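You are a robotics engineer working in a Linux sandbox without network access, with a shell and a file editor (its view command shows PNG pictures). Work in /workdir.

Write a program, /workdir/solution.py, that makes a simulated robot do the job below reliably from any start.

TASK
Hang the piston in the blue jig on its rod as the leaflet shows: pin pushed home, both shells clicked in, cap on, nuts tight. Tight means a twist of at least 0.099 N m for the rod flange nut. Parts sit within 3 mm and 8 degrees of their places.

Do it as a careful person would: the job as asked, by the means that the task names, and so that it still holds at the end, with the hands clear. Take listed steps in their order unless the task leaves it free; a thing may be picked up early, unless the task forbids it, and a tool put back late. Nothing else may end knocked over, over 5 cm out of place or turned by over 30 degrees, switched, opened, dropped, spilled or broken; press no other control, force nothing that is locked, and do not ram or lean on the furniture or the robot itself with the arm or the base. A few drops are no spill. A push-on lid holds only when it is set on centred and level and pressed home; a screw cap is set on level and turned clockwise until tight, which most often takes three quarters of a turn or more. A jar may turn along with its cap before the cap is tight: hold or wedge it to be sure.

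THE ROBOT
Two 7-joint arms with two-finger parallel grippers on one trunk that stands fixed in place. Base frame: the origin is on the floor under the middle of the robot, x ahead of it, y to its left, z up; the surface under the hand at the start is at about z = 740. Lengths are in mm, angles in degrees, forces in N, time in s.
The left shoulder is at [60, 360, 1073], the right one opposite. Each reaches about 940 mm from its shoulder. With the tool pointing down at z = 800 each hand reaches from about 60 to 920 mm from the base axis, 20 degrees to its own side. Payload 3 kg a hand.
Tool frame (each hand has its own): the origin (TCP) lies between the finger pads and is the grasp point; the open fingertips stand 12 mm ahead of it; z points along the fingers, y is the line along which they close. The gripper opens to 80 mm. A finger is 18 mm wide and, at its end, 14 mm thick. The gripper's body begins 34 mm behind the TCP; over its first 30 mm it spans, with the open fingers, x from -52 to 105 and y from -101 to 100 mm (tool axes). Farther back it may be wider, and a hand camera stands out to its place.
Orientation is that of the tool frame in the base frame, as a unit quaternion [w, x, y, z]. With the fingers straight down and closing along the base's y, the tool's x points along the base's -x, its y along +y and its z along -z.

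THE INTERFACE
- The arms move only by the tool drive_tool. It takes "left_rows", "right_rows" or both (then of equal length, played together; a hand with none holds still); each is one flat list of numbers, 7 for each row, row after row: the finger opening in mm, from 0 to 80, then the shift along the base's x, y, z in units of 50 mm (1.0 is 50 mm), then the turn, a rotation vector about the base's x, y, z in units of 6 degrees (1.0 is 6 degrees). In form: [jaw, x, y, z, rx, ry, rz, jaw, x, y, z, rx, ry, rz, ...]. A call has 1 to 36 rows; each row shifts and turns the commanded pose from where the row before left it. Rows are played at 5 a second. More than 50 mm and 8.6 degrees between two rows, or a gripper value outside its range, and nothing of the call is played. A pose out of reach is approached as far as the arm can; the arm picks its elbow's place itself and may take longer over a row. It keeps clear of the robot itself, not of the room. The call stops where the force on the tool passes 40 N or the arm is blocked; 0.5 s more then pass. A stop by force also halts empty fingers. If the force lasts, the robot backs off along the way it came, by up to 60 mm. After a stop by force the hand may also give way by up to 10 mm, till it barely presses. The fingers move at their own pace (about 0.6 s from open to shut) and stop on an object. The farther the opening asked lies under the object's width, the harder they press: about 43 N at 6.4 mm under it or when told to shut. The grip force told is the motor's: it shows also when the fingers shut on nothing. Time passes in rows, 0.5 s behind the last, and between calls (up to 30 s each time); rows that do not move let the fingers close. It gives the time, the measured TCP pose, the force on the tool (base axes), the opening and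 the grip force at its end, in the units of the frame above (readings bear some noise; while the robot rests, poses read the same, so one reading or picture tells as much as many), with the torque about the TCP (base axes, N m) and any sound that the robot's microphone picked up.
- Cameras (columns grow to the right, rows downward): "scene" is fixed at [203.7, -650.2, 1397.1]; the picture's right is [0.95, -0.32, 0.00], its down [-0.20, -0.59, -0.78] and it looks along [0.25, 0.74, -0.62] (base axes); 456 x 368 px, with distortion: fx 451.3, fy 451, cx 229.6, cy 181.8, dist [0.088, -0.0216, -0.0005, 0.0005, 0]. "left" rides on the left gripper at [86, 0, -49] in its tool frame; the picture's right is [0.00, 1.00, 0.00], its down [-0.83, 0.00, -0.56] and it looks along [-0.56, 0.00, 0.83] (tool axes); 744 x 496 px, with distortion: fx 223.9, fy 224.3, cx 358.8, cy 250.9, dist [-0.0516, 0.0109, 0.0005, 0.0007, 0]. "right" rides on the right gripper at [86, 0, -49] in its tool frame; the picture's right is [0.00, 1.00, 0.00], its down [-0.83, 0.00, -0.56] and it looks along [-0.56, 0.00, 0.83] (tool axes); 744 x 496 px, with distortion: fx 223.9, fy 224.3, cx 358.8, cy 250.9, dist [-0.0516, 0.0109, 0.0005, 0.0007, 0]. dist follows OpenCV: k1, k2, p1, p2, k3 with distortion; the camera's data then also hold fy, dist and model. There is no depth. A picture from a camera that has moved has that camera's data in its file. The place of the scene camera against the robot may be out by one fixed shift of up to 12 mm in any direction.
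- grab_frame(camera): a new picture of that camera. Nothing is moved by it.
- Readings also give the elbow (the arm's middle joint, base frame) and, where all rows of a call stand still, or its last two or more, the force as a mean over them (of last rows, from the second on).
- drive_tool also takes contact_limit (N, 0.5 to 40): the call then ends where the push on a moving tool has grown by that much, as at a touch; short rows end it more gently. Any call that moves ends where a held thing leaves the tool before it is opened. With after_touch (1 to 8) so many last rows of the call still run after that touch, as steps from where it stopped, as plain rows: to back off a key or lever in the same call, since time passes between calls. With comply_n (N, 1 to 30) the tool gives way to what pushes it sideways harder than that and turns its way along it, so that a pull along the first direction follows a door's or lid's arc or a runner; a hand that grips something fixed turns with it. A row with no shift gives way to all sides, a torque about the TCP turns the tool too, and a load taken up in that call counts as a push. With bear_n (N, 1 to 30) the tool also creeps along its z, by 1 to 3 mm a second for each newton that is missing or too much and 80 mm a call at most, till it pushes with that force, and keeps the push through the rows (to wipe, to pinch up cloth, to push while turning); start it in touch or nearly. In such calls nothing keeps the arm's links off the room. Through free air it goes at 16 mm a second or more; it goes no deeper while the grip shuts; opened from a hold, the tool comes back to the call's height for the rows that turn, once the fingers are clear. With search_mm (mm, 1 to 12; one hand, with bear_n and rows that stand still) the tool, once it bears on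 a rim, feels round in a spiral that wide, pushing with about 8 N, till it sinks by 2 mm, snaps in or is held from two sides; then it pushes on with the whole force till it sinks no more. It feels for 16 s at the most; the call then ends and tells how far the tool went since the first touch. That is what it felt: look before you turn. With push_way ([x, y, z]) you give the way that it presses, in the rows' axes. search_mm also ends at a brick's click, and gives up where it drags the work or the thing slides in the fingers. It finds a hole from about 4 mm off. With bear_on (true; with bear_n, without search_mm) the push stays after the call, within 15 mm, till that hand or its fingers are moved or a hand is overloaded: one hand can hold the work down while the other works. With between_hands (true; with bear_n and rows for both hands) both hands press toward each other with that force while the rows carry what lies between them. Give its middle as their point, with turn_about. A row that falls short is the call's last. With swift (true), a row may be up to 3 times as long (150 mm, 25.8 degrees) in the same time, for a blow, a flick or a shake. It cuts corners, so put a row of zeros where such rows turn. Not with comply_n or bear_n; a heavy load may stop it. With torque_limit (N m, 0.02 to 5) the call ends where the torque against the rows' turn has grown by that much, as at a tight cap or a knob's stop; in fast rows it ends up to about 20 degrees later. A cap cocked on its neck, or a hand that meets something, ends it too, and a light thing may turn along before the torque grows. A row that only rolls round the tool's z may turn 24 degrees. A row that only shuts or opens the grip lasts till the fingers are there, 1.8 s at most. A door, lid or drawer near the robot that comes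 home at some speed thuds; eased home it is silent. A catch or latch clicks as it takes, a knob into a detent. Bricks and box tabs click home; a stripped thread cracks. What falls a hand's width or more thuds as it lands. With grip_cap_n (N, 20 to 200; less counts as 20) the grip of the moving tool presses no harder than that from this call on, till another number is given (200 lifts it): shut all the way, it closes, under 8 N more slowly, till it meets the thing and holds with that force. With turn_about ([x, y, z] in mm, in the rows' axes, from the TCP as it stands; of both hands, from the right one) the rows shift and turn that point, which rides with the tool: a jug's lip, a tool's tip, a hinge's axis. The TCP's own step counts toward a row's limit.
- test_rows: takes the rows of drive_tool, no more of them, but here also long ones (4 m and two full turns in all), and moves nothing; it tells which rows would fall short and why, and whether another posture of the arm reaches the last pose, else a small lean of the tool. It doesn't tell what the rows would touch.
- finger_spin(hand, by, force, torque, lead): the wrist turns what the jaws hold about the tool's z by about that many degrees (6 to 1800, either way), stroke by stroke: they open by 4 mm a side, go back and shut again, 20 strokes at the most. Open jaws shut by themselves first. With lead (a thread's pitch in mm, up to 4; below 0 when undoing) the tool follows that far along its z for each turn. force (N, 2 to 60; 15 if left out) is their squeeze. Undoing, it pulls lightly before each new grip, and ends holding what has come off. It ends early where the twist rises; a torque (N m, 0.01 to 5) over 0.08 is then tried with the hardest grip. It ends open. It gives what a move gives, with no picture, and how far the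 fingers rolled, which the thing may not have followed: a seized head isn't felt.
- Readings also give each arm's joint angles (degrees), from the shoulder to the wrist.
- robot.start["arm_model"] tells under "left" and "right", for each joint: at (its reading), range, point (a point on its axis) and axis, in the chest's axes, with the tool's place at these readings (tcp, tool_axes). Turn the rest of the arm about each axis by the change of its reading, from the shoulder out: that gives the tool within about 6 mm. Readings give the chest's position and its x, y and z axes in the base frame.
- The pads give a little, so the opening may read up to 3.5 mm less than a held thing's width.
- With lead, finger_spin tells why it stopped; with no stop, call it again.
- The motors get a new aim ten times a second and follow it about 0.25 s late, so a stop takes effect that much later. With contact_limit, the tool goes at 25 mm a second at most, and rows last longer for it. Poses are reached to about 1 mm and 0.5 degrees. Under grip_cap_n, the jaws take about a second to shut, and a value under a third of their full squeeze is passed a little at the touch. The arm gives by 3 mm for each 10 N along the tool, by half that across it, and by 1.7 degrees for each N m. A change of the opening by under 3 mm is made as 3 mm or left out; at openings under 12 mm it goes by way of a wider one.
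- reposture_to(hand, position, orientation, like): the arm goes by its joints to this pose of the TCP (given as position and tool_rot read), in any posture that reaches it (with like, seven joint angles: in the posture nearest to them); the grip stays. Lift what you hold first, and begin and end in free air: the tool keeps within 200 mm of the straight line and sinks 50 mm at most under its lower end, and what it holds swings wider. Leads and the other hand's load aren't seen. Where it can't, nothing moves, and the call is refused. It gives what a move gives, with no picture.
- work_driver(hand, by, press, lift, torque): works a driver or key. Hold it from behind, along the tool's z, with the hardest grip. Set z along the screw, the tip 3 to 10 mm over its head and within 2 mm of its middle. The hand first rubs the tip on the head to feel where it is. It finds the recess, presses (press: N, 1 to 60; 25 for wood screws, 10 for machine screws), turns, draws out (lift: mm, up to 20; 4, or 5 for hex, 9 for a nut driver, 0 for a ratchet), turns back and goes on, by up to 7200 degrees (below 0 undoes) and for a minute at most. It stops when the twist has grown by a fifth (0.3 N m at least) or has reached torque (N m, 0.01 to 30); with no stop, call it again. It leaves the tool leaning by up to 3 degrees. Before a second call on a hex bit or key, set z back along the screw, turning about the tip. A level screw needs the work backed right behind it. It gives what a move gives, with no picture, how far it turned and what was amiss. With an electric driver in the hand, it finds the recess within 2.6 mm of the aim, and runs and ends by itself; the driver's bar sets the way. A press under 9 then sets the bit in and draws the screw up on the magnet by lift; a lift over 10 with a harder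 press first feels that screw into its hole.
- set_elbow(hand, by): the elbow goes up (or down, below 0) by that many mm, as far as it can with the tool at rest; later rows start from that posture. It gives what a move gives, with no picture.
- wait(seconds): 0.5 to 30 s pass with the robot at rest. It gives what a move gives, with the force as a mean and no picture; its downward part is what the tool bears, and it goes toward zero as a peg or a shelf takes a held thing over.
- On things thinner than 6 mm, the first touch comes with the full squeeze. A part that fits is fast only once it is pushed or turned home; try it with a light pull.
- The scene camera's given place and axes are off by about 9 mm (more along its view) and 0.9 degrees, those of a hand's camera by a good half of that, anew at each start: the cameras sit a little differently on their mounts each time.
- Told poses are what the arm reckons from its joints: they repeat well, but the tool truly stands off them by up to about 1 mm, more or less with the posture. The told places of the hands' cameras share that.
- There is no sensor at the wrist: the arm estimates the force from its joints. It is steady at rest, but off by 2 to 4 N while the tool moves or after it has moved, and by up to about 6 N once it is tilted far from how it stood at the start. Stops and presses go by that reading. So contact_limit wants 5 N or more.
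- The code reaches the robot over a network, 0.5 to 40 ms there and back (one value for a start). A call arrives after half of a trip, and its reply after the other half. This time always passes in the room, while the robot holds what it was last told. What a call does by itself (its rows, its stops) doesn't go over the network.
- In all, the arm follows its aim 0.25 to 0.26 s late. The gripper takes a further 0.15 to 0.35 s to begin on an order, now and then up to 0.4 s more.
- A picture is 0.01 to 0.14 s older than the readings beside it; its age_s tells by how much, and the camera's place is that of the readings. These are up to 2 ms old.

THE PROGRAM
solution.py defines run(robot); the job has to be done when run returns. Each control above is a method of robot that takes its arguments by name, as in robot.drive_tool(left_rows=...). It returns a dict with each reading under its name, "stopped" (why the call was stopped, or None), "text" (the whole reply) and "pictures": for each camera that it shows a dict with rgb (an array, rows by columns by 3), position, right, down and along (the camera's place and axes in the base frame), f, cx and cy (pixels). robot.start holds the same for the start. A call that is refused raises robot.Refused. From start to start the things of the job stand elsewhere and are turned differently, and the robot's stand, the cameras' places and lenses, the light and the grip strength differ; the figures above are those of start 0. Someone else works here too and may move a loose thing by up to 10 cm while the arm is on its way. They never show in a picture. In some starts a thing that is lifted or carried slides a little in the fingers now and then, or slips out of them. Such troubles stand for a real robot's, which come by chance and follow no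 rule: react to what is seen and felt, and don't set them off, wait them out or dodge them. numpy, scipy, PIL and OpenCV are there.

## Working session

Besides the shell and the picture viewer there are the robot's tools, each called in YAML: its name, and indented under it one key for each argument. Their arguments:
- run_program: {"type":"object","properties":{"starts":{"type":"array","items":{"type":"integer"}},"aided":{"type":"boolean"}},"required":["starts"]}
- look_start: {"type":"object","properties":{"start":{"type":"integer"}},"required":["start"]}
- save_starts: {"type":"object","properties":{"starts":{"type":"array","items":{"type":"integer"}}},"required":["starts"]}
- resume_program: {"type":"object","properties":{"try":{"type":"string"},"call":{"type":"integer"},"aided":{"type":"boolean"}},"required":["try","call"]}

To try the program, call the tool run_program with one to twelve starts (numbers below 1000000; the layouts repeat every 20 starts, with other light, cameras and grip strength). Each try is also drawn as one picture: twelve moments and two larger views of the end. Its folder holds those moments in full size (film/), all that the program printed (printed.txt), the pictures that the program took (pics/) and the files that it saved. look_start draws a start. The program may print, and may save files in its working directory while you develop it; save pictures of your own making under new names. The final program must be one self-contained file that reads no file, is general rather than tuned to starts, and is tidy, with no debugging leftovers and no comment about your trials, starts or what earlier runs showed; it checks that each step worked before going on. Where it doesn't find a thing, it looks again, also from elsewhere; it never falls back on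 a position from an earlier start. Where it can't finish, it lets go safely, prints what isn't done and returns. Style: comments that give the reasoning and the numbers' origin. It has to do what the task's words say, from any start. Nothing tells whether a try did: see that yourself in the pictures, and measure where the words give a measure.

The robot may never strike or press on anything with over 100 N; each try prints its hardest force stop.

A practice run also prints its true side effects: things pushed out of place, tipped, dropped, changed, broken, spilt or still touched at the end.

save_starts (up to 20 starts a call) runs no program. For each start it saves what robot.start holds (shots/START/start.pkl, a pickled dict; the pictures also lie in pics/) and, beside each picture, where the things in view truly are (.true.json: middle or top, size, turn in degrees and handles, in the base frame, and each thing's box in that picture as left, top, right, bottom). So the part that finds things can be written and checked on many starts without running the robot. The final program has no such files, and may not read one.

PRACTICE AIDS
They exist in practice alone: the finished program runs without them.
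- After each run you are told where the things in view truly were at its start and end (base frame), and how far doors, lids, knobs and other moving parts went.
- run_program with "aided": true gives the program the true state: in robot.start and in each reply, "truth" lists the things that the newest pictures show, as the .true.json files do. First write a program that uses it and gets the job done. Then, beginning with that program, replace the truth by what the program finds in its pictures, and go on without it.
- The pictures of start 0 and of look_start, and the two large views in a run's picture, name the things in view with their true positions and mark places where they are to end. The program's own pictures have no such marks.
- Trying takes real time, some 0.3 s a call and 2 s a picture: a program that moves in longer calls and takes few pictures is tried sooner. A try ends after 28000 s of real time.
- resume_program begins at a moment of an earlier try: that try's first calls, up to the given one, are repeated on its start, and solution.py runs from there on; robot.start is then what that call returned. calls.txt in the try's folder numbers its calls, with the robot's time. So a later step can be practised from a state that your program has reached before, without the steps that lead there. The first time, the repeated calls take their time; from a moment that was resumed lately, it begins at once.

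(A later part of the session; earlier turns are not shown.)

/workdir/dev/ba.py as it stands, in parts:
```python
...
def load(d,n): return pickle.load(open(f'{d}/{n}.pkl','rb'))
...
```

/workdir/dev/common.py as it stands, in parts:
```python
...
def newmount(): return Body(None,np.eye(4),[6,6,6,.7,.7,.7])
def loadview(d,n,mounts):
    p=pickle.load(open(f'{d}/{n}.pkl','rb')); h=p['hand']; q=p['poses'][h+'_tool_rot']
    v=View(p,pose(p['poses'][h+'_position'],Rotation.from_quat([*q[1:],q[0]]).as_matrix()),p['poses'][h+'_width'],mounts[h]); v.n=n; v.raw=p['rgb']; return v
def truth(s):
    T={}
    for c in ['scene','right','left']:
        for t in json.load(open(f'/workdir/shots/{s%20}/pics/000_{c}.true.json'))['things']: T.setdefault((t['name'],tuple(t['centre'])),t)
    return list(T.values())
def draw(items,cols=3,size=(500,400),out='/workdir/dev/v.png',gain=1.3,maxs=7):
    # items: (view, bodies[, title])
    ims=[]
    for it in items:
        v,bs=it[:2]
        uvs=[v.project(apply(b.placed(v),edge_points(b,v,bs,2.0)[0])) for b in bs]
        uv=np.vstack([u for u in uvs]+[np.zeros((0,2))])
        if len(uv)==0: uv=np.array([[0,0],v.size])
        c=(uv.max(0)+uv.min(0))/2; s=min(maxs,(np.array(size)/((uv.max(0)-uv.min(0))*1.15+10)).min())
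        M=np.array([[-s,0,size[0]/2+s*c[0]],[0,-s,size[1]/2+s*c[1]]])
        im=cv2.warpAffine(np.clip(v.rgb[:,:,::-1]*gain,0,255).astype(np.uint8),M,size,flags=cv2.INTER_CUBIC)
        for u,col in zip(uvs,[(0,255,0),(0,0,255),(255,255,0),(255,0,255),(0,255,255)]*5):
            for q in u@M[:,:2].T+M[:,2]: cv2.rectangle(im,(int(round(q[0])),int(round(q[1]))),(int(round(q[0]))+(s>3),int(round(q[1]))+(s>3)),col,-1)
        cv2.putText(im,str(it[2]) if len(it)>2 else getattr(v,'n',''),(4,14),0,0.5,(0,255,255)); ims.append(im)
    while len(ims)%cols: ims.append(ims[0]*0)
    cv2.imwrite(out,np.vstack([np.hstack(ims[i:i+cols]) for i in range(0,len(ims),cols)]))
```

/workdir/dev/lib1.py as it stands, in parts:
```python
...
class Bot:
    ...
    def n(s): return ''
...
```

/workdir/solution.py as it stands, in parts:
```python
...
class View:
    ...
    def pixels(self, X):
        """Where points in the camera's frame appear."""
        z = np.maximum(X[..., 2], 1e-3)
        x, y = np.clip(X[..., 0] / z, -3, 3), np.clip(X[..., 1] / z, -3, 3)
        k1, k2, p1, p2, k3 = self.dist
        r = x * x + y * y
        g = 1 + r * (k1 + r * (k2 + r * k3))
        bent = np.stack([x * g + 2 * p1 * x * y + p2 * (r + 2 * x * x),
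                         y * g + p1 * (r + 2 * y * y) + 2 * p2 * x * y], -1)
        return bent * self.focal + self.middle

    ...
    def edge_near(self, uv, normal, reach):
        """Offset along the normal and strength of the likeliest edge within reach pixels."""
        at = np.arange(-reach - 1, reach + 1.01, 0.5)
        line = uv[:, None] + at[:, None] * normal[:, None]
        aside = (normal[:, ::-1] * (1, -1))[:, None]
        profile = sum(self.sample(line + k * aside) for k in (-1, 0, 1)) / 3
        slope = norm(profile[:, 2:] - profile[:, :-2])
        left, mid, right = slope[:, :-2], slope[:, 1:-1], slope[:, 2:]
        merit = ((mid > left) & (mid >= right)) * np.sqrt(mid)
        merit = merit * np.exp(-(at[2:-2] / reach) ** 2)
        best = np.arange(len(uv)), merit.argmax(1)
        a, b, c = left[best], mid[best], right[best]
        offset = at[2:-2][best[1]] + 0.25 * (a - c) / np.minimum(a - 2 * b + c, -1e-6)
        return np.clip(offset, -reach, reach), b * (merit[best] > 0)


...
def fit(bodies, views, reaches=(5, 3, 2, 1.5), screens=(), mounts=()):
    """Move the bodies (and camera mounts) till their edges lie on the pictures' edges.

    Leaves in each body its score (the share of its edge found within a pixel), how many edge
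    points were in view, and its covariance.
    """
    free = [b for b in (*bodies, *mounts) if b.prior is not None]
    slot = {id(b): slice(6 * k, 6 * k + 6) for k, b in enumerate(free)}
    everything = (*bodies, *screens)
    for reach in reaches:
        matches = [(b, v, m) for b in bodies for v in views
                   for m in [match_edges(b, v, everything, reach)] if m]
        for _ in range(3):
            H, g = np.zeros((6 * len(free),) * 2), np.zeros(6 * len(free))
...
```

```bash
cd /workdir && cp -r src dev/src_old && cat > src/a_geom.py <<'E'
"""Hang the piston that stands in the blue jig on its connecting rod.

The leaflet's order: rod into the piston, pin in from the robot's side, copper shell into the
rod, silver shell into the cap, cap onto the studs, two flange nuts.

Everything is found with the hand cameras, by matching the edges of small solid models. A part
that does not lie in a way from which it can be fitted, as at the start or after a slip, is
turned over on the bench till it does. Lengths are in mm, angles in degrees, forces in N.
"""

import cv2
import numpy as np
from scipy import ndimage
from scipy.spatial import cKDTree
from scipy.spatial.transform import Rotation

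# ---------------------------------------------------------------------------------------------
# Poses, as 4 x 4 matrices
# ---------------------------------------------------------------------------------------------


def turn(vector):
    return Rotation.from_rotvec(np.radians(np.asarray(vector, float))).as_matrix()


def turn_of(T):
    return np.degrees(Rotation.from_matrix(T[..., :3, :3]).as_rotvec())


def pose(p=(0, 0, 0), R=np.eye(3)):
    T = np.eye(4)
    T[:3, :3], T[:3, 3] = R[:3, :3], p
    return T


def shift(x, y, z):
    return pose((x, y, z))


def rx(a):
    return pose(R=turn((a, 0, 0)))


def ry(a):
    return pose(R=turn((0, a, 0)))


def rz(a):
    return pose(R=turn((0, 0, a)))


def squared(M):
    """The rotation nearest to a matrix of rounded axes."""
    u, _, v = np.linalg.svd(np.asarray(M, float))
    return u @ v


inv = np.linalg.inv


def apply(T, P):
    return np.asarray(P, float) @ T[:3, :3].T + T[:3, 3]


def apply_all(Ts, P):
    """The points P under each of the poses Ts."""
    return P @ Ts[:, :3, :3].transpose(0, 2, 1) + Ts[:, None, :3, 3]


def norm(v):
    return np.linalg.norm(v, axis=-1)


def unit(v):
    return np.asarray(v, float) / np.maximum(norm(v), 1e-9)[..., None]


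def angle(u, v):
    return float(np.degrees(np.arccos(np.clip(unit(u) @ unit(v), -1, 1))))


def gap(A, B):
    """Distance and angle between two poses."""
    return float(norm(A[:3, 3] - B[:3, 3])), float(norm(turn_of(inv(A) @ B)))


def between(A, B, step=12.0, swing=5.0):
    """Poses along the straight, evenly turning way from A to B, without A."""
    distance, turned = gap(A, B)
    count = int(np.ceil(max(distance / step, turned / swing, 1)))
    d, w = B[:3, 3] - A[:3, 3], turn_of(B @ inv(A))
    return np.array([pose(A[:3, 3] + s * d, turn(s * w) @ A[:3, :3])
                     for s in np.arange(1, count + 1) / count])


# ---------------------------------------------------------------------------------------------
# Solids: unions of prisms, with their edges, their skin and an exact test of what they hide
# ---------------------------------------------------------------------------------------------


def arc(r, a0, a1, n, centre=(0, 0)):
    a = np.radians(np.linspace(a0, a1, n))
    return np.c_[r * np.cos(a), r * np.sin(a)] + centre


def circle(r, centre=(0, 0), n=24):
    return arc(r, 0, 360, n + 1, centre)[:-1]


def rect(u0, u1, v0, v1):
    return np.array([[u0, v0], [u1, v0], [u1, v1], [u0, v1]], float)


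def mirrored(half):
    """A closed outline from its half at u >= 0."""
    half = np.asarray(half, float)
    other = half[::-1] * (-1, 1)
    return np.vstack([half, other[np.abs(other[:, 0]) > 1e-6]])


def spaced(lo, hi, step):
    """Numbers from lo to hi, both included, at most step apart."""
    return np.linspace(lo, hi, int(np.ceil(norm(np.atleast_1d(hi - lo)) / step)) + 1)


class Prism:
    """Closed flat loops (an outline, then holes) drawn along one axis from lo to hi.

    The loops' coordinates are (y, z) along x, (x, z) along y and (x, y) along z. A prism that
    is not drawn has no edges to match; it still hides things and is in the way.
    """

    def __init__(self, axis, lo, hi, *loops, drawn=True):
        self.axis, self.lo, self.hi, self.drawn = axis, lo, hi, drawn
        self.plane = [i for i in range(3) if i != axis]
        self.a = np.vstack(loops).astype(float)
        self.b = np.vstack([np.roll(loop, -1, 0) for loop in loops]).astype(float)
        self.before = np.vstack([np.roll(loop, 1, 0) for loop in loops]).astype(float)

    def lift(self, flat, level):
        P = np.empty((len(flat), 3))
        P[:, self.plane], P[:, self.axis] = flat, level
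        return P

    def edges(self):
        """Ends of all edges, and the normals of the two faces at a smooth one (else zeros)."""
        n1, n2 = (unit(d[:, ::-1] * (1, -1)) for d in (self.a - self.before, self.b - self.a))
        smooth = ((n1 * n2).sum(1) > np.cos(np.radians(24)))[:, None]
        none = np.zeros((2 * len(self.a), 3))
        lo, hi = self.lift(self.a, self.lo), self.lift(self.a, self.hi)
        return (np.vstack([lo, hi, lo]),
                np.vstack([self.lift(self.b, self.lo), self.lift(self.b, self.hi), hi]),
                np.vstack([none, self.lift(n1 * smooth, 0)]),
                np.vstack([none, self.lift(n2 * smooth, 0)]))

    def skin(self, step):
        """Points about step apart all over the prism."""
        rim = np.vstack([spaced(a, b, step)[:-1] for a, b in zip(self.a, self.b)])
        grid = np.meshgrid(*[spaced(u.min(), u.max(), step) for u in self.a.T])
        grid = np.stack(grid, -1).reshape(-1, 2)
        face = grid[self.contains(grid)]
        return np.vstack([self.lift(rim, level) for level in spaced(self.lo, self.hi, step)]
                         + [self.lift(face, level) for level in (self.lo, self.hi)])

    def contains(self, flat):
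        a, b = self.a, self.b
        u, v = flat[:, :1], flat[:, 1:]
        spans = (a[:, 1] > v) != (b[:, 1] > v)
        at = a[:, 0] + (v - a[:, 1]) * (b[:, 0] - a[:, 0]) / (b[:, 1] - a[:, 1] + 1e-12)
        return (spans & (at > u)).sum(1) % 2 == 1

    def blocks(self, P, eye):
        """Which of the straight lines from the points P to the eye pass through the prism."""
        d = eye - P
        d = np.where(np.abs(d) < 1e-9, 1e-9, d)
        box = [self.lift(self.a.min(0)[None], self.lo), self.lift(self.a.max(0)[None], self.hi)]
        ta, tb = (box[0] - P) / d, (box[1] - P) / d
        t0 = np.maximum(np.minimum(ta, tb).max(1) - 1e-6, 0)
        t1 = np.minimum(np.maximum(ta, tb).min(1) + 1e-6, 1)
        out = t0 < t1
        i = np.flatnonzero(out)
        if len(i):
            s = (P[i] + d[i] * t0[i, None])[:, self.plane]
            r = (d[i] * (t1 - t0)[i, None])[:, self.plane]
            e, w = self.b - self.a, self.a - s[:, None]
            det = r[:, :1] * e[:, 1] - r[:, 1:] * e[:, 0] + 1e-15
            on_ray = (w[..., 0] * e[:, 1] - w[..., 1] * e[:, 0]) / det
            on_edge = (w[..., 0] * r[:, 1:] - w[..., 1] * r[:, :1]) / det
            crosses = (on_ray > 0) & (on_ray < 1) & (on_edge >= 0) & (on_edge <= 1)
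            out[i] = crosses.any(1) | self.contains(s)
        return out


class Solid:
    """Prisms, and perhaps bare lines (pairs of ends) that are matched besides their edges."""

    def __init__(self, *prisms, lines=(), grain=5.0):
        self.prisms, self.grain, self._skin = prisms, grain, None
        a, b = np.array(lines, float).reshape(-1, 2, 3).transpose(1, 0, 2)
        parts = [p.edges() for p in prisms if p.drawn] + [(a, b, 0 * a, 0 * a)]
        self.a, self.b, self.n1, self.n2 = (np.vstack(x) for x in zip(*parts))

    @property
    def skin(self):
        if self._skin is None:
            self._skin = np.vstack([p.skin(self.grain) for p in self.prisms])
        return self._skin

    def hides(self, P, eye):
        """P and the eye in the solid's own frame; a point on its surface does not hide itself."""
        P = P + 0.5 * unit(eye - P)
        out = np.zeros(len(P), bool)
        for prism in self.prisms:
            i = np.flatnonzero(~out)
            out[i] = prism.blocks(P[i], eye)
        return out

    def outline(self, eye, step, phase=0.5):
        """Points step apart on the edges that are seen from the eye, and the edges' directions."""
        view = eye - self.a
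        shown = (self.n1 * view).sum(1) * (self.n2 * view).sum(1) <= 0
        length = norm(self.b - self.a) * shown
        ends = np.cumsum(length)
        s = np.arange(step * phase, ends[-1], step)
        i = np.searchsorted(ends, s)
        along = unit(self.b[i] - self.a[i])
        P = self.b[i] - along * (ends[i] - s)[:, None]
        # An edge that points at the eye is only a dot in the picture.
        keep = ~self.hides(P, eye) & (np.abs((along * unit(eye - P)).sum(1)) < 0.96)
        return P[keep], along[keep]
E
cat > src/b_models.py <<'E'


# ---------------------------------------------------------------------------------------------
# The things of the job. Their sizes were measured in close pictures from several sides.
# In each part's frame x runs along its bore and z points up as it is fitted.
# ---------------------------------------------------------------------------------------------

BORE_HEIGHT = 43.0      # the piston's pin bore over the bench
ROD_LENGTH = 112.0      # small end to big end, centre to centre
SADDLE = 22.5           # radius of the big end's bore, and of the shells' backs
LINING = 20.4           # a shell's inner radius
STUD_Y, STUD_LENGTH = 30.0, 38.5
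CAP_HEIGHT, NUT_HEIGHT, PIN_LENGTH = 28.0, 12.0, 56.0
BOSS_FACE = 30.0        # from the piston's axis to the outer faces of its bosses


def jig_solid():
    """Origin on the bench under the piston's axis."""
    post = np.array([[39.7, 10], [49, 10], [49, 151.8], [43, 151.8], [39.7, 147.7]])
    return Solid(Prism(2, 1.5, 10, rect(-55.1, 55.1, -65.1, 65.1)),
                 Prism(0, -8, 8, post), Prism(0, -8, 8, post * (-1, 1)),
                 Prism(2, 10, 18, circle(38.3, n=20), drawn=False), grain=7)


def piston_solid():
    """Crown down; origin in the middle of the pin bore."""
    boss = np.vstack([arc(14.3, 0, 180, 11), [[-16, -15], [16, -15]]]), circle(9.2, n=20)
    skirt = np.vstack([arc(36, 44.3, 135.7, 9), arc(32.3, 135.7, 44.3, 9)])
    webs = [Prism(2, -15, 14, rect(x - 1.5, x + 1.5, y - 6, y + 6), drawn=False)
            for x in (-23.5, 23.5) for y in (-20, 20)]
    return Solid(Prism(0, 12, BOSS_FACE, *boss), Prism(0, -BOSS_FACE, -12, *boss),
                 Prism(2, -15, 23, skirt), Prism(2, -15, 23, -skirt),
                 Prism(2, -31, -14.5, circle(36, n=20), drawn=False), *webs, grain=7)


def rod_solid():
    """Origin in the small end."""
    top = ROD_LENGTH
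    fork = mirrored(np.vstack([arc(SADDLE, -90, 0, 7, (0, top)), [
        [38.5, top], [38.5, top - 20], [21.3, top - 26.7], [11.3, top - 42]]]))
    flange = np.array([[11.3, top - 42], [8.1, 11], [5.6, 12.3], [8.8, top - 42]])
    web = mirrored([[10, top - 42], [7, 11.5]])
    studs = [Prism(2, top, top + STUD_LENGTH - 1, circle(3.8, (0, y), 16))
             for y in (-STUD_Y, STUD_Y)]
    return Solid(Prism(0, -11, 11, fork), Prism(0, -10.7, 10.7, circle(13.5), circle(9.3)),
                 Prism(0, -7, 7, flange), Prism(0, -7, 7, flange * (-1, 1)),
                 Prism(0, -2, 2, web, drawn=False), *studs, grain=7)


def cap_solid():
    """Origin in the middle of its joint face."""
    side = mirrored(np.vstack([arc(SADDLE, 90, 0, 7), [[38.5, 0], [38.5, CAP_HEIGHT]]]))
    rims = [np.c_[circle(4.7, (0, y), 16), np.full(16, z)]
            for y in (-STUD_Y, STUD_Y) for z in (0, CAP_HEIGHT)]
    return Solid(Prism(0, -11, 11, side), grain=6,
                 lines=np.vstack([np.stack([rim, np.roll(rim, 1, 0)], 1) for rim in rims]))


def board_solid():
    """Origin on the bench under its middle; two V cradles at its -y end, pin rails at +y."""
    wedge = np.array([[4, 8], [26, 8], [26, 22]])
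    cradles = [Prism(0, x - 5, x + 5, wedge * (s, 1) + (-35, 0))
               for x in (-22, 22) for s in (-1, 1)]
    rails = [Prism(2, 8, 11, rect(-15, 15, y - 1, y + 1), drawn=False) for y in (33, 47)]
    return Solid(Prism(2, 0.5, 8, rect(-40, 40, -75, 75)), *cradles, *rails, grain=7)


def leaflet_solid():
    """Origin on the bench under the middle of its foot. Only the face's borders are matched."""
    corners = np.array([[151, -210, 265], [0, -210, 3], [0, 210, 3], [151, 210, 265]])
    stand = Prism(1, -209, 209, np.array([[1, 0], [190, 0], [160, 265], [153, 265]]), drawn=False)
    return Solid(stand, lines=np.stack([corners[:-1], corners[1:]], 1), grain=20)


JIG, PISTON, ROD, CAP = jig_solid(), piston_solid(), rod_solid(), cap_solid()
BOARD, LEAFLET = board_solid(), leaflet_solid()
TRAY = Solid(Prism(2, 0, 30, rect(-55, 55, -60, 60), rect(-52, 52, -57, 57)), grain=10)
# A shell's origin is on its axis, its hollow side up. Its ends stop 2 degrees short of a half.
SHELL = Solid(Prism(0, -9, 9, np.vstack([arc(SADDLE - 0.1, -178, -2, 13),
                                         arc(LINING, -2, -178, 13)])))
PIN = Solid(Prism(0, -27.7, 27.7, circle(8.9), circle(5.3)), grain=7)
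# A nut's origin is in the middle of its flange's face; the flats that face y are 13 mm apart.
NUT = Solid(Prism(2, 1.5, NUT_HEIGHT, circle(7.4, n=6), circle(3.7, n=16)),
            Prism(2, 0, 1.5, circle(7.6, n=16), circle(3.7, n=16)), grain=6)


def hand_solid(opening):
    """The fingers and the front of the gripper in the tool frame, as things that hide others."""
    finger = np.array([[-0.5, 10], [14.5, 10], [15, -7], [26.5, -22], [26.5, -34], [8.5, -34],
                       [8.5, -20], [14, -19], [7, -7], [-0.5, -7]]) + (opening / 2, 0)
    return Solid(*[Prism(0, -9.5, 9.5, finger * (s, 1), drawn=False) for s in (-1, 1)],
                 Prism(2, -60, -33, rect(-25, 25, -104, 104), drawn=False))


def pad_solid(opening):
    """The sharp borders of the dark finger pads, in the tool frame."""
    heel, toe, back = (8.75, 9.35, -5.25), (4.85, 11.65, 12.2), (-8.75, 8.45, -6.15)
    lines = np.array([(heel, toe), (heel, back), (toe, (4.85, 1, 12.2)),
                      (back, (-8.75, 1, -6.15))]) + (0, opening / 2, 0)
    return Solid(lines=np.vstack([lines, lines * (1, -1, 1)]))
E
cat > src/d_vision.py <<'E'


# ---------------------------------------------------------------------------------------------
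# Pictures, and fitting the solids' edges to them
# ---------------------------------------------------------------------------------------------


class Body:
    """A pose to be fitted, with the solid that shows it.

    The prior says how far it is expected from where it starts: three shifts and three turns in
    the axes `frame`, about the point `pivot` of the solid. With no prior it stays as it is.
    A held body's pose is in the tool's frame.
    """

    def __init__(self, solid, T, prior=None, frame=np.eye(3), pivot=(0, 0, 0), held=False):
        self.solid, self.T, self.home, self.held = solid, T.copy(), T.copy(), held
        self.prior = None if prior is None else np.array(prior, float)
        self.frame, self.pivot = frame[:3, :3], np.array(pivot, float)
        self.score, self.seen = 0.0, 0

    def placed(self, view):
        return view.tool @ self.T if self.held else self.T

    def offset(self):
        moved = apply(self.T, self.pivot) - apply(self.home, self.pivot)
        return np.r_[moved @ self.frame, turn_of(self.T @ inv(self.home)) @ self.frame]

    def step(self, d):
        centre = apply(self.T, self.pivot)
        change = pose(centre + self.frame @ d[:3], turn(self.frame @ d[3:])) @ pose(-centre)
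        self.T = change @ self.T


class View:
    """One picture of a hand camera. The mount (a Body) holds that camera's error."""

    def __init__(self, picture, tool, opening, mount):
        axes = np.array([picture[k] for k in ("right", "down", "along")], float).T
        self.told = pose(picture["position"], squared(axes))
        self.tool, self.opening, self.mount = tool, opening, mount
        self.focal = np.array([picture["f"], picture.get("fy", picture["f"])])
        self.middle = np.array([picture["cx"], picture["cy"]])
        self.dist = np.array(picture.get("dist", np.zeros(5)), float)
        rgb = picture["rgb"].astype(np.float32)
        # A common brightness, so that one scale of edge strength serves every exposure.
        self.rgb = cv2.GaussianBlur(rgb * (125 / max(np.percentile(rgb, 75), 30)), (0, 0), 0.6)
        self.size = np.array(rgb.shape[1::-1])
        self.hand = Body(hand_solid(opening), np.eye(4), held=True)
        # Each pixel's edge as a vector at twice its angle: the two sides of a thin wall add up,
        # and speckles cancel. Its length goes from 0 for grain (slope 1) to 1 (slope over 10).
        gx, gy = (cv2.Sobel(self.rgb, cv2.CV_32F, *d, scale=1 / 8) for d in ((1, 0), (0, 1)))
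        doubled = np.dstack([(gx * gx - gy * gy).sum(2), 2 * (gx * gy).sum(2)])
        self.edges = doubled / (norm(doubled) + 25)[..., None]

    @property
    def camera(self):
        return self.told @ self.mount.T

    def pixels(self, X):
        """Where points in the camera's frame appear."""
        z = np.maximum(X[..., 2], 1e-3)
        x, y = np.clip(X[..., 0] / z, -3, 3), np.clip(X[..., 1] / z, -3, 3)
        k1, k2, p1, p2, k3 = self.dist
        r = x * x + y * y
        g = 1 + r * (k1 + r * (k2 + r * k3))
        bent = np.stack([x * g + 2 * p1 * x * y + p2 * (r + 2 * x * x),
                         y * g + p1 * (r + 2 * y * y) + 2 * p2 * x * y], -1)
        return bent * self.focal + self.middle

    def project(self, P):
        return self.pixels(apply(inv(self.camera), P))

    def inside(self, uv, margin=5):
        return ((uv > margin) & (uv < self.size - 1 - margin)).all(-1)

    def sample(self, uv, image=None):
        uv = np.atleast_2d(uv[..., 0]).astype(np.float32), np.atleast_2d(uv[..., 1]).astype(
            np.float32)
        return cv2.remap(self.rgb if image is None else image, *uv, cv2.INTER_LINEAR)

    def shows(self, P, screens):
        """Which of the points (base frame) are in the picture and behind none of the screens."""
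        keep = self.inside(self.project(P))
        for screen in screens:
            i, back = np.flatnonzero(keep), inv(screen.placed(self))
            keep[i] = ~screen.solid.hides(apply(back, P[i]), apply(back, self.camera[:3, 3]))
        return keep

    def uncovered(self, screens):
        """An image that is 1 where the picture shows none of the screens, and 0 where it does."""
        mask = np.ones(self.rgb.shape[:2], np.uint8)
        for screen in screens:
            for prism in screen.solid.prisms:
                ends = [self.project(apply(screen.placed(self), prism.lift(flat, level)))
                        for flat, level in ((prism.a, prism.lo), (prism.b, prism.lo),
                                            (prism.b, prism.hi), (prism.a, prism.hi))]
                for face in (ends[0], ends[3], *np.stack(ends, 1)):
                    cv2.fillPoly(mask, [face.round().astype(np.int32)], 0)
        return cv2.erode(mask, np.ones((5, 5), np.uint8), borderValue=0).astype(np.float32)

    def edge_near(self, uv, normal, reach):
        """Offset along the normal and strength of the likeliest edge within reach pixels."""
        at = np.arange(-reach - 1, reach + 1.01, 0.5)
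        line = uv[:, None] + at[:, None] * normal[:, None]
        aside = (normal[:, ::-1] * (1, -1))[:, None]
        profile = sum(self.sample(line + k * aside) for k in (-1, 0, 1)) / 3
        slope = norm(profile[:, 2:] - profile[:, :-2])
        left, mid, right = slope[:, :-2], slope[:, 1:-1], slope[:, 2:]
        merit = ((mid > left) & (mid >= right)) * np.sqrt(mid) * np.exp(-(at[2:-2] / reach) ** 2)
        best = np.arange(len(uv)), merit.argmax(1)
        a, b, c = left[best], mid[best], right[best]
        offset = at[2:-2][best[1]] + 0.25 * (a - c) / np.minimum(a - 2 * b + c, -1e-6)
        return np.clip(offset, -reach, reach), b * (merit[best] > 0)


def edge_points(body, view, others, spacing=1.8):
    """Points of the body's edges that the view should show: own place, pixel and normal there."""
    T, solid = body.placed(view), body.solid
    eye = apply(inv(T), view.camera[:3, 3])
    P, along = solid.outline(eye, spacing * norm(eye - solid.a.mean(0)) / view.focal[0])
    screens = [b for b in others if b is not body] + [view.hand] * bool(solid.prisms)
    keep = view.shows(apply(T, P), screens)
    P, along = P[keep], along[keep]
    uv = view.project(apply(T, P))
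    return P, uv, unit(view.project(apply(T, P + 0.1 * along)) - uv)[:, ::-1] * (1, -1)


def match_edges(body, view, others, reach):
    """Edge points of the body, the picture's edges nearest to them, normals and weights."""
    P, uv, normal = edge_points(body, view, others)
    if len(P) < 3:
        return None
    offset, strength = view.edge_near(uv, normal, reach)
    nx, ny = normal.T
    found = uv + normal * offset[:, None]
    ours = unit(view.sample(found, view.edges)[0])
    parallel = np.clip(ours[:, 0] * (nx * nx - ny * ny) + ours[:, 1] * 2 * nx * ny, 0, 1)
    # Grain gives slopes of about 2 a pixel; from 14 on an edge counts in full.
    return P, found, normal, np.clip((strength - 2.5) / 11.5, 0, 1) * np.sqrt(parallel)


def fit(bodies, views, reaches=(5, 3, 2, 1.5), screens=(), mounts=()):
    """Move the bodies (and camera mounts) till their edges lie on the pictures' edges.

    Leaves in each body how many of its edge points were in view, and its score: the share of
    them that found an edge within a pixel. Returns the first body.
    """
    free = [b for b in (*bodies, *mounts) if b.prior is not None]
    slot = {id(b): slice(6 * k, 6 * k + 6) for k, b in enumerate(free)}
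    for reach in reaches:
        matches = [(b, v, m) for b in bodies for v in views
                   for m in [match_edges(b, v, (*bodies, *screens), reach)] if m]
        for _ in range(3):
            H, g = np.zeros((6 * len(free),) * 2), np.zeros(6 * len(free))
            for b in bodies:
                b.score, b.seen = 0.0, 0
            for b, v, (P, uv, normal, weight) in matches:
                T, camera = b.placed(v), v.camera
                W = apply(T, P)
                X = apply(inv(camera), W)
                now = v.pixels(X)
                miss = ((now - uv) * normal).sum(1)
                slope = np.stack([((v.pixels(X + d) - now) * normal).sum(1)
                                  for d in np.eye(3) * 0.05], 1) / 0.05
                b.score += float((weight * np.exp(-(miss / 0.9) ** 2)).sum())
                b.seen += len(P)
                J = np.zeros((len(P), len(g)))
                if id(b) in slot:
                    world = slope @ camera[:3, :3].T
                    axes = v.tool[:3, :3] @ b.frame if b.held else b.frame
                    lever = np.radians(np.cross(W - apply(T, b.pivot), world))
                    J[:, slot[id(b)]] = np.c_[world @ axes, lever @ axes]
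                if id(v.mount) in slot:
                    axes = v.mount.T[:3, :3].T
                    lever = np.radians(np.cross(X, slope))
                    J[:, slot[id(v.mount)]] = -np.c_[slope @ axes, lever @ axes]
                # Neighbouring points err together, so each counts as if good to a pixel only.
                w = weight / (1 + (miss / (0.3 * reach)) ** 2)
                H += (J.T * w) @ J
                g += J.T @ (w * miss)
            for b in free:
                s = slot[id(b)]
                H[s, s] += np.diag(b.prior ** -2)
                g[s] += b.offset() / b.prior ** 2
            change = np.linalg.solve(H, -g)
            for b in free:
                b.step(change[slot[id(b)]])
    for b in bodies:
        b.score /= max(b.seen, 1)
    return bodies[0]


def hemisphere(count):
    """Evenly spread directions with z >= 0 (a golden spiral)."""
    z, a = (np.arange(count) + 0.5) / count, np.arange(count) * 2.39996
    return np.c_[np.sqrt(1 - z * z) * np.cos(a), np.sqrt(1 - z * z) * np.sin(a), z]


class Evidence:
    """The edges of several pictures, carried into level grids over a patch of the room.

    An edge that truly lies at a grid's height falls on the same cells from all sides, so a
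    solid is found by sliding its edge points over these grids.
    """

    # Edge directions are rounded to these: level ones every 15 degrees, and sloping ones.
    DIRECTIONS = np.vstack([np.c_[arc(1, 0, 165, 12), np.zeros(12)], hemisphere(36)[8:]])

    def __init__(self, views, centre, half, cell, screens=(), hand_hides=True):
        self.views, self.cell, self.layers, self.tensors = views, cell, {}, {}
        self.corner = np.asarray(centre, float) - (*half, 0)
        self.shape = (2 * np.array(half) / cell).astype(int) + 1
        self.grid = np.stack([*np.indices(self.shape) * cell, np.zeros(self.shape)], -1)
        self.images = []
        for view in views:
            # Edges are widened to half a cell, or they would fall between the cells.
            blur = 0.45 * cell * view.focal[0] / norm(view.camera[:3, 3] - centre)
            clear = view.uncovered([*screens] + [view.hand] * hand_hides)
            edges = cv2.GaussianBlur(view.edges * clear[..., None], (0, 0), blur)
            self.images.append(np.dstack([edges, clear]))

    def tensor(self, level):
        """Q for each cell, such that d Q d says how well an edge along d is seen there."""
        if level not in self.tensors:
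            total, count = 0, 0
            P = self.grid + self.corner + (0, 0, level * self.cell)
            for view, image in zip(self.views, self.images):
                X = apply(inv(view.camera), P).astype(np.float32)
                c, s, clear = np.moveaxis(view.sample(view.pixels(X), image), -1, 0)
                x, y = (X[..., k] / np.maximum(X[..., 2], 1) for k in (0, 1))
                # Near pictures count more: they show finer detail.
                weight = (X[..., 2] > 20) / (1 + (X * X).sum(-1) / 350 ** 2)
                c, s = (k * weight / np.sqrt(1 + x * x + y * y) for k in (c, s))
                xz, yz, zz = c * x + s * y, s * x - c * y, c * (y * y - x * x) - 2 * s * x * y
                R = view.camera[:3, :3].astype(np.float32)
                total += np.stack([-c, -s, xz, -s, c, yz, xz, yz, zz], -1) @ np.kron(R, R).T
                count += weight * clear
            # A place that hardly any picture shows gets little evidence.
            self.tensors[level] = total / (count + 0.1 * len(self.views))[..., None]
        return self.tensors[level]

    def layer(self, level, k):
        if (level, k) not in self.layers:
            d = self.DIRECTIONS[k]
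            seen = self.tensor(level) @ np.outer(d, d).ravel().astype(np.float32)
            self.layers[level, k] = np.pad(seen, self.MARGIN)
        return self.layers[level, k]

    MARGIN = 64     # cells; no solid reaches farther from its middle at the cell size it is given

    def search(self, solid, rest, yaws, count=3, lifts=(0,), points=60):
        """The best places (score, pose) for a solid that lies as `rest` does at the origin."""
        middle = apply(rest, (solid.a.min(0) + solid.a.max(0)) / 2)
        rest = shift(-middle[0], -middle[1], 0) @ rest
        # The template holds what is seen from above and from four sides, 30 degrees off.
        eyes = apply(inv(rest), np.vstack([[0, 0, 400], np.c_[circle(200, n=4), [350] * 4]]))
        step = 5 * len(solid.outline(eyes[0], 1.0)[0]) / points
        P, along = map(np.vstack, zip(*[solid.outline(eye, step, (k + 0.5) / 5)
                                        for k, eye in enumerate(eyes)]))
        best, which = np.full(self.shape, -9.0, np.float32), np.zeros(self.shape, int)
        poses, (w, h) = [], self.shape
        for yaw in yaws:
            T = rz(yaw) @ rest
            cells = np.round(apply(T, P) / self.cell).astype(int) + (self.MARGIN, self.MARGIN, 0)
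            kinds = np.abs(along @ T[:3, :3].T @ self.DIRECTIONS.T).argmax(1)
            for lift in lifts:
                score = np.zeros(self.shape, np.float32)
                for (i, j, level), k in zip(cells.tolist(), kinds.tolist()):
                    score += self.layer(level + lift, k)[i:i + w, j:j + h]
                np.putmask(which, score > best, len(poses))
                np.maximum(best, score, out=best)
                poses.append(shift(0, 0, lift * self.cell) @ T)
        peaks = np.argwhere(best == ndimage.maximum_filter(best, 7))
        peaks = peaks[np.argsort(-best[tuple(peaks.T)])[:count]]
        return [(float(best[i, j]) / len(P), pose(self.corner + self.grid[i, j])
                 @ poses[which[i, j]]) for i, j in peaks]
E
python3 - <<'E'
import re
s=open('/workdir/dev/common.py').read()
s=s.replace("uvs=[v.project(apply(b.placed(v),edge_points(b,v,bs,2.0)[0])) for b in bs]","uvs=[edge_points(b,v,bs,2.0)[1] for b in bs]")
open('/workdir/dev/common.py','w').write(s)
E
cat > dev/t_find.py <<'E'
from common import *
cal=pickle.load(open('dev/cal0.pkl','rb'))
def padcal(views):
    m=views[0].mount; v=views[0]
    # pad search in the tool frame
    best=None
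    pads=pad_solid(v.opening); P,al=pads.outline(np.array([86,0,-49.]),2.0)
    g=np.stack(np.meshgrid(*[np.arange(-16,16.1,1)]*2,np.arange(-20,21,1.5),indexing='ij'),-1).reshape(-1,3)
    tc=inv(v.told)@v.tool; X=apply(tc,P); n=unit(v.pixels(apply(tc,P+.1*al))-v.pixels(X))[:,::-1]*(1,-1)
    E=cv2.GaussianBlur(np.mean([w.edges for w in views],0),(0,0),.8)
    sc=np.concatenate([(v.sample(v.pixels(X-gg[:,None]),E)*np.c_[n[:,0]**2-n[:,1]**2,2*n[:,0]*n[:,1]]).sum((1,2)) for gg in np.array_split(g,4)])/len(P)
    return g[sc.argmax()],sc.max()
for s in (0,1,2,3,4,5,7,8,11,12):
    d=f'runs/006_start{s}'; M={h:newmount() for h in('left','right')}
    P=[t for t in truth(s) if t['name']=='new piston'][0]['centre']
    V={h:[loadview(d,h[0]+str(i),M) for i in range(5)] for h in M}
    t=time.time()
    for h in M:
        g,sc=padcal(V[h][:1]); print(s,h[0],g,round(sc,2),cal[s,h][0][:3,3],end=' | '); M[h].T=pose(g)
    print('%.1fs'%(time.time()-t)); t=time.time()
    first=loadview(d,'first',M)
    ev=Evidence([first],(600,0,740),(330,330),3.0)
    both=Solid(*JIG.prisms)
    r=ev.search(JIG,np.eye(4),range(-20,21,4),points=150)
    print('   jig',[(round(a,2),(T[:3,3]-[P[0],P[1],740]).round(1)[:2],turn_of(T)[2].round()) for a,T in r],'%.1fs'%(time.time()-t))
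    for h in M:
        jig=Body(JIG,r[0][1],[10,10,2,.1,.1,3]); pis=Body(PISTON,jig.T@shift(0,0,43)); pads=Body(pad_solid(80),np.eye(4),[.3]*3+[.1]*3,held=True)
        fit([jig,pads],V[h],(6,4,3),screens=[pis],mounts=[M[h]])
        pis=Body(PISTON,jig.T@shift(0,0,43),[1,1,1,.1,.1,2])
        fit([jig,pis,pads],V[h],(3,2,1.5),mounts=[M[h]])
        print('   ',h[0],M[h].offset(),'jig',jig.T[:3,3]-[P[0],P[1],740],turn_of(jig.T)[2].round(2),'pis',pis.offset()[[0,1,2,5]],'pad',pads.offset()[:3],'%.2f %.2f %.2f'%(jig.score,pis.score,pads.score))
        cal[s,h]=(M[h].T,jig.T)
pickle.dump(cal,open('dev/cal1.pkl','wb'))
E
python3 dev/t_find.py
```

```text
0 l [-1.   3.  -0.5] 0.67 [-0.85  3.7  -0.3 ] | 0 r [ -3.   4. -11.] 0.77 [ -3.54   6.45 -10.68] | 0.4s
   jig [(0.26, array([ 1., -3.]), np.float64(0.0)), (0.12, array([232., 177.]), np.float64(8.0)), (0.12, array([394., 234.]), np.float64(16.0))] 0.6s
    l [-0.92  3.71 -0.26 -0.03  0.11  0.58] jig [ 0.64  0.   -0.  ] 0.04 pis [ 0.22 -0.02 -0.1  -0.12] pad [0.08 0.25 0.06] 0.71 0.55 0.69
    r [ -3.55   5.74 -10.72   0.41   0.48   0.09] jig [0.92 0.08 0.22] -0.09 pis [ 0.34  0.08 -0.59  0.13] pad [-0.62  0.03 -0.22] 0.54 0.44 0.45
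1 l [ -3.  -2. -11.] 0.72 [ -1.82  -2.15 -11.29] | 1 r [ 2.   1.  11.5] 0.74 [ 1.8   2.56 11.66] | 0.3s
   jig [(0.28, array([1., 1.]), np.float64(0.0)), (0.12, array([19.,  1.]), np.float64(0.0)), (0.11, array([-299.,   85.]), np.float64(0.0))] 0.5s
    l [ -1.91  -2.3  -11.16   0.11  -0.48   0.06] jig [ 0.49  0.   -0.43] 0.07 pis [ 0.27  0.01 -0.41 -0.1 ] pad [-0.2   0.33  0.02] 0.70 0.58 0.76
    r [ 1.97  2.2  11.71  0.44 -0.17  0.39] jig [ 1.21 -0.87 -0.95] -0.11 pis [ 0.49 -0.07 -0.43  0.08] pad [-0.52 -0.19  0.52] 0.63 0.58 0.53
2 l [-3.  -6.  -0.5] 0.79 [-1.19 -5.76 -1.15] | 2 r [-4.  -4.  11.5] 0.62 [-3.49 -3.77 11.45] | 0.3s
   jig [(0.26, array([0., 1.]), np.float64(0.0)), (0.15, array([  0., -29.]), np.float64(0.0)), (0.12, array([213., -71.]), np.float64(0.0))] 0.6s
    l [-1.25 -6.09 -0.87  0.04 -0.37  0.18] jig [-0.03 -0.09 -0.5 ] -0.12 pis [ 0.32  0.09 -0.26  0.01] pad [-0.19  0.46 -0.05] 0.57 0.51 0.64
    r [-3.65 -3.8  12.06  0.09 -0.12  0.07] jig [-0.67 -1.   -1.71] -0.01 pis [ 0.38 -0.06 -0.68 -0.15] pad [ 0.67 -0.15  0.42] 0.65 0.57 0.50
3 l [2.  6.  8.5] 0.7 [ 2.4   5.66 10.45] | 3 r [-2.  3. -8.] 0.72 [-0.76  4.65 -8.41] | 0.2s
   jig [(0.28, array([2., 2.]), np.float64(0.0)), (0.13, array([233., 113.]), np.float64(-4.0)), (0.13, array([ 2., 41.]), np.float64(0.0))] 0.4s
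    l [ 2.26  5.57 10.19 -0.05 -0.03  0.1 ] jig [ 0.96  1.2  -1.75] 0.2 pis [ 0.14  0.11  0.02 -0.18] pad [-0.37  0.05  1.27] 0.66 0.55 0.72
    r [-1.17  4.35 -8.17  0.43 -0.05  0.5 ] jig [ 0.03  0.37 -0.22] -0.02 pis [ 0.27  0.17 -0.83  0.21] pad [-0.3   0.54 -0.02] 0.65 0.56 0.68
4 l [-5.  0. -5.] 0.76 [-5.08 -0.07 -5.51] | 4 r [-7. -1.  4.] 0.8 [-7.23 -0.16  4.15] | 0.3s
   jig [(0.21, array([0., 0.]), np.float64(0.0)), (0.12, array([-195.,  234.]), np.float64(0.0)), (0.12, array([-303.,  243.]), np.float64(0.0))] 0.6s
    l [-5.09 -0.06 -5.46 -0.09  0.14  0.09] jig [0.35 0.22 0.39] 0.08 pis [ 0.3  -0.   -0.29 -0.19] pad [ 0.08  0.14 -0.15] 0.67 0.52 0.70
    r [-7.38 -0.83  4.68 -0.27  0.22 -0.21] jig [ 0.54 -0.12 -0.92] -0.03 pis [ 0.23 -0.28 -0.18  0.03] pad [-0.34  0.37  0.01] 0.54 0.46 0.54
5 l [-7.  9.  1.] 0.73 [-7.16  7.49  1.45] | 5 r [ 1.  -5.   2.5] 0.66 [ 3.   -4.95  3.7 ] | 0.2s
   jig [(0.26, array([-4., -2.]), np.float64(0.0)), (0.12, array([ -37., -155.]), np.float64(0.0)), (0.12, array([ -4., -32.]), np.float64(-4.0))] 0.5s
    l [-7.25  7.82  1.41 -0.43  0.48 -0.08] jig [-0.55  0.45 -0.63] 0.04 pis [ 0.41 -0.25 -0.3   0.07] pad [0.46 0.09 0.05] 0.68 0.58 0.68
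    r [ 2.83 -4.96  3.94 -0.03 -0.41  0.43] jig [-0.62 -0.06 -1.61] -0.04 pis [ 0.26  0.09 -0.61 -0.15] pad [-0.01  0.68  0.92] 0.66 0.59 0.61
7 l [  1.    3.  -12.5] 0.6 [  1.82   2.77 -12.99] | 7 r [ 0. -1.  4.] 0.69 [0.88 1.44 3.91] | 0.3s
   jig [(0.28, array([1., 6.]), np.float64(0.0)), (0.17, array([ 1., 24.]), np.float64(-4.0)), (0.13, array([226., 147.]), np.float64(12.0))] 0.6s
    l [  1.87   2.75 -12.75   0.3   -0.72  -0.46] jig [ 0.16 -0.02 -0.26] -0.02 pis [ 0.24 -0.19 -0.62  0.11] pad [ 0.2   0.36 -0.  ] 0.70 0.60 0.73
    r [0.66 0.79 3.9  0.65 0.23 0.  ] jig [ 1.   -0.05  0.93] 0.05 pis [ 0.45 -2.53 -1.55 -0.08] pad [-0.29  0.54  0.14] 0.61 0.58 0.45
8 l [3. 5. 1.] 0.73 [4.49 4.11 2.11] | 8 r [ 2.   5.  -3.5] 0.79 [ 2.78  4.48 -3.27] | 0.2s
   jig [(0.25, array([-2.,  3.]), np.float64(0.0)), (0.11, array([-194.,  240.]), np.float64(0.0)), (0.11, array([ -2., -39.]), np.float64(-4.0))] 0.5s
    l [ 4.35  4.11  2.29 -0.31 -0.52  0.01] jig [-0.18 -0.43 -1.78] -0.14 pis [ 0.03 -0.07 -0.18 -0.02] pad [0.04 0.31 0.73] 0.69 0.59 0.65
    r [ 2.28  4.77 -3.05  0.29  0.15 -0.06] jig [-1.12  0.33 -0.57] 0.03 pis [ 0.22  0.06 -0.33  0.25] pad [0.24 0.64 0.52] 0.62 0.57 0.64
11 l [-4.  -1.  -3.5] 0.73 [-3.96 -0.2  -3.85] | 11 r [-4.  2. -2.] 0.77 [-2.37  0.96 -1.8 ] | 0.2s
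   jig [(0.23, array([1., 0.]), np.float64(0.0)), (0.12, array([-191.,  237.]), np.float64(0.0)), (0.11, array([ -2., -39.]), np.float64(-4.0))] 0.4s
    l [-4.08 -0.65 -4.7  -0.02  0.18 -0.38] jig [0.76 0.93 1.92] -0.0 pis [ 0.44  0.19  0.14 -0.58] pad [-0.22  0.8  -0.94] 0.55 0.40 0.63
    r [-2.54  0.73 -1.99 -0.53 -0.16  0.1 ] jig [0.06 1.25 0.16] 0.01 pis [ 0.33  0.1  -0.56 -0.04] pad [-0.65  0.67  0.23] 0.67 0.59 0.56
12 l [-3.   2.  -9.5] 0.75 [ -4.21   1.31 -10.47] | 12 r [4.  2.  5.5] 0.77 [5.41 1.3  3.75] | 0.2s
   jig [(0.27, array([ 0., -5.]), np.float64(0.0)), (0.13, array([-192.,  235.]), np.float64(0.0)), (0.12, array([-54., 367.]), np.float64(0.0))] 0.5s
    l [ -4.1    1.15 -10.22  -0.15   0.47  -0.01] jig [ 0.81 -0.41  0.12] 0.09 pis [ 0.26 -0.17 -0.58  0.14] pad [ 0.07  0.22 -0.33] 0.72 0.61 0.69
    r [ 4.43  1.58  4.43 -0.17 -0.49 -0.25] jig [-0.02 -1.25  0.4 ] -0.11 pis [ 0.32  0.2  -0.27  0.19] pad [ 0.4   0.04 -0.58] 0.61 0.57 0.57
```

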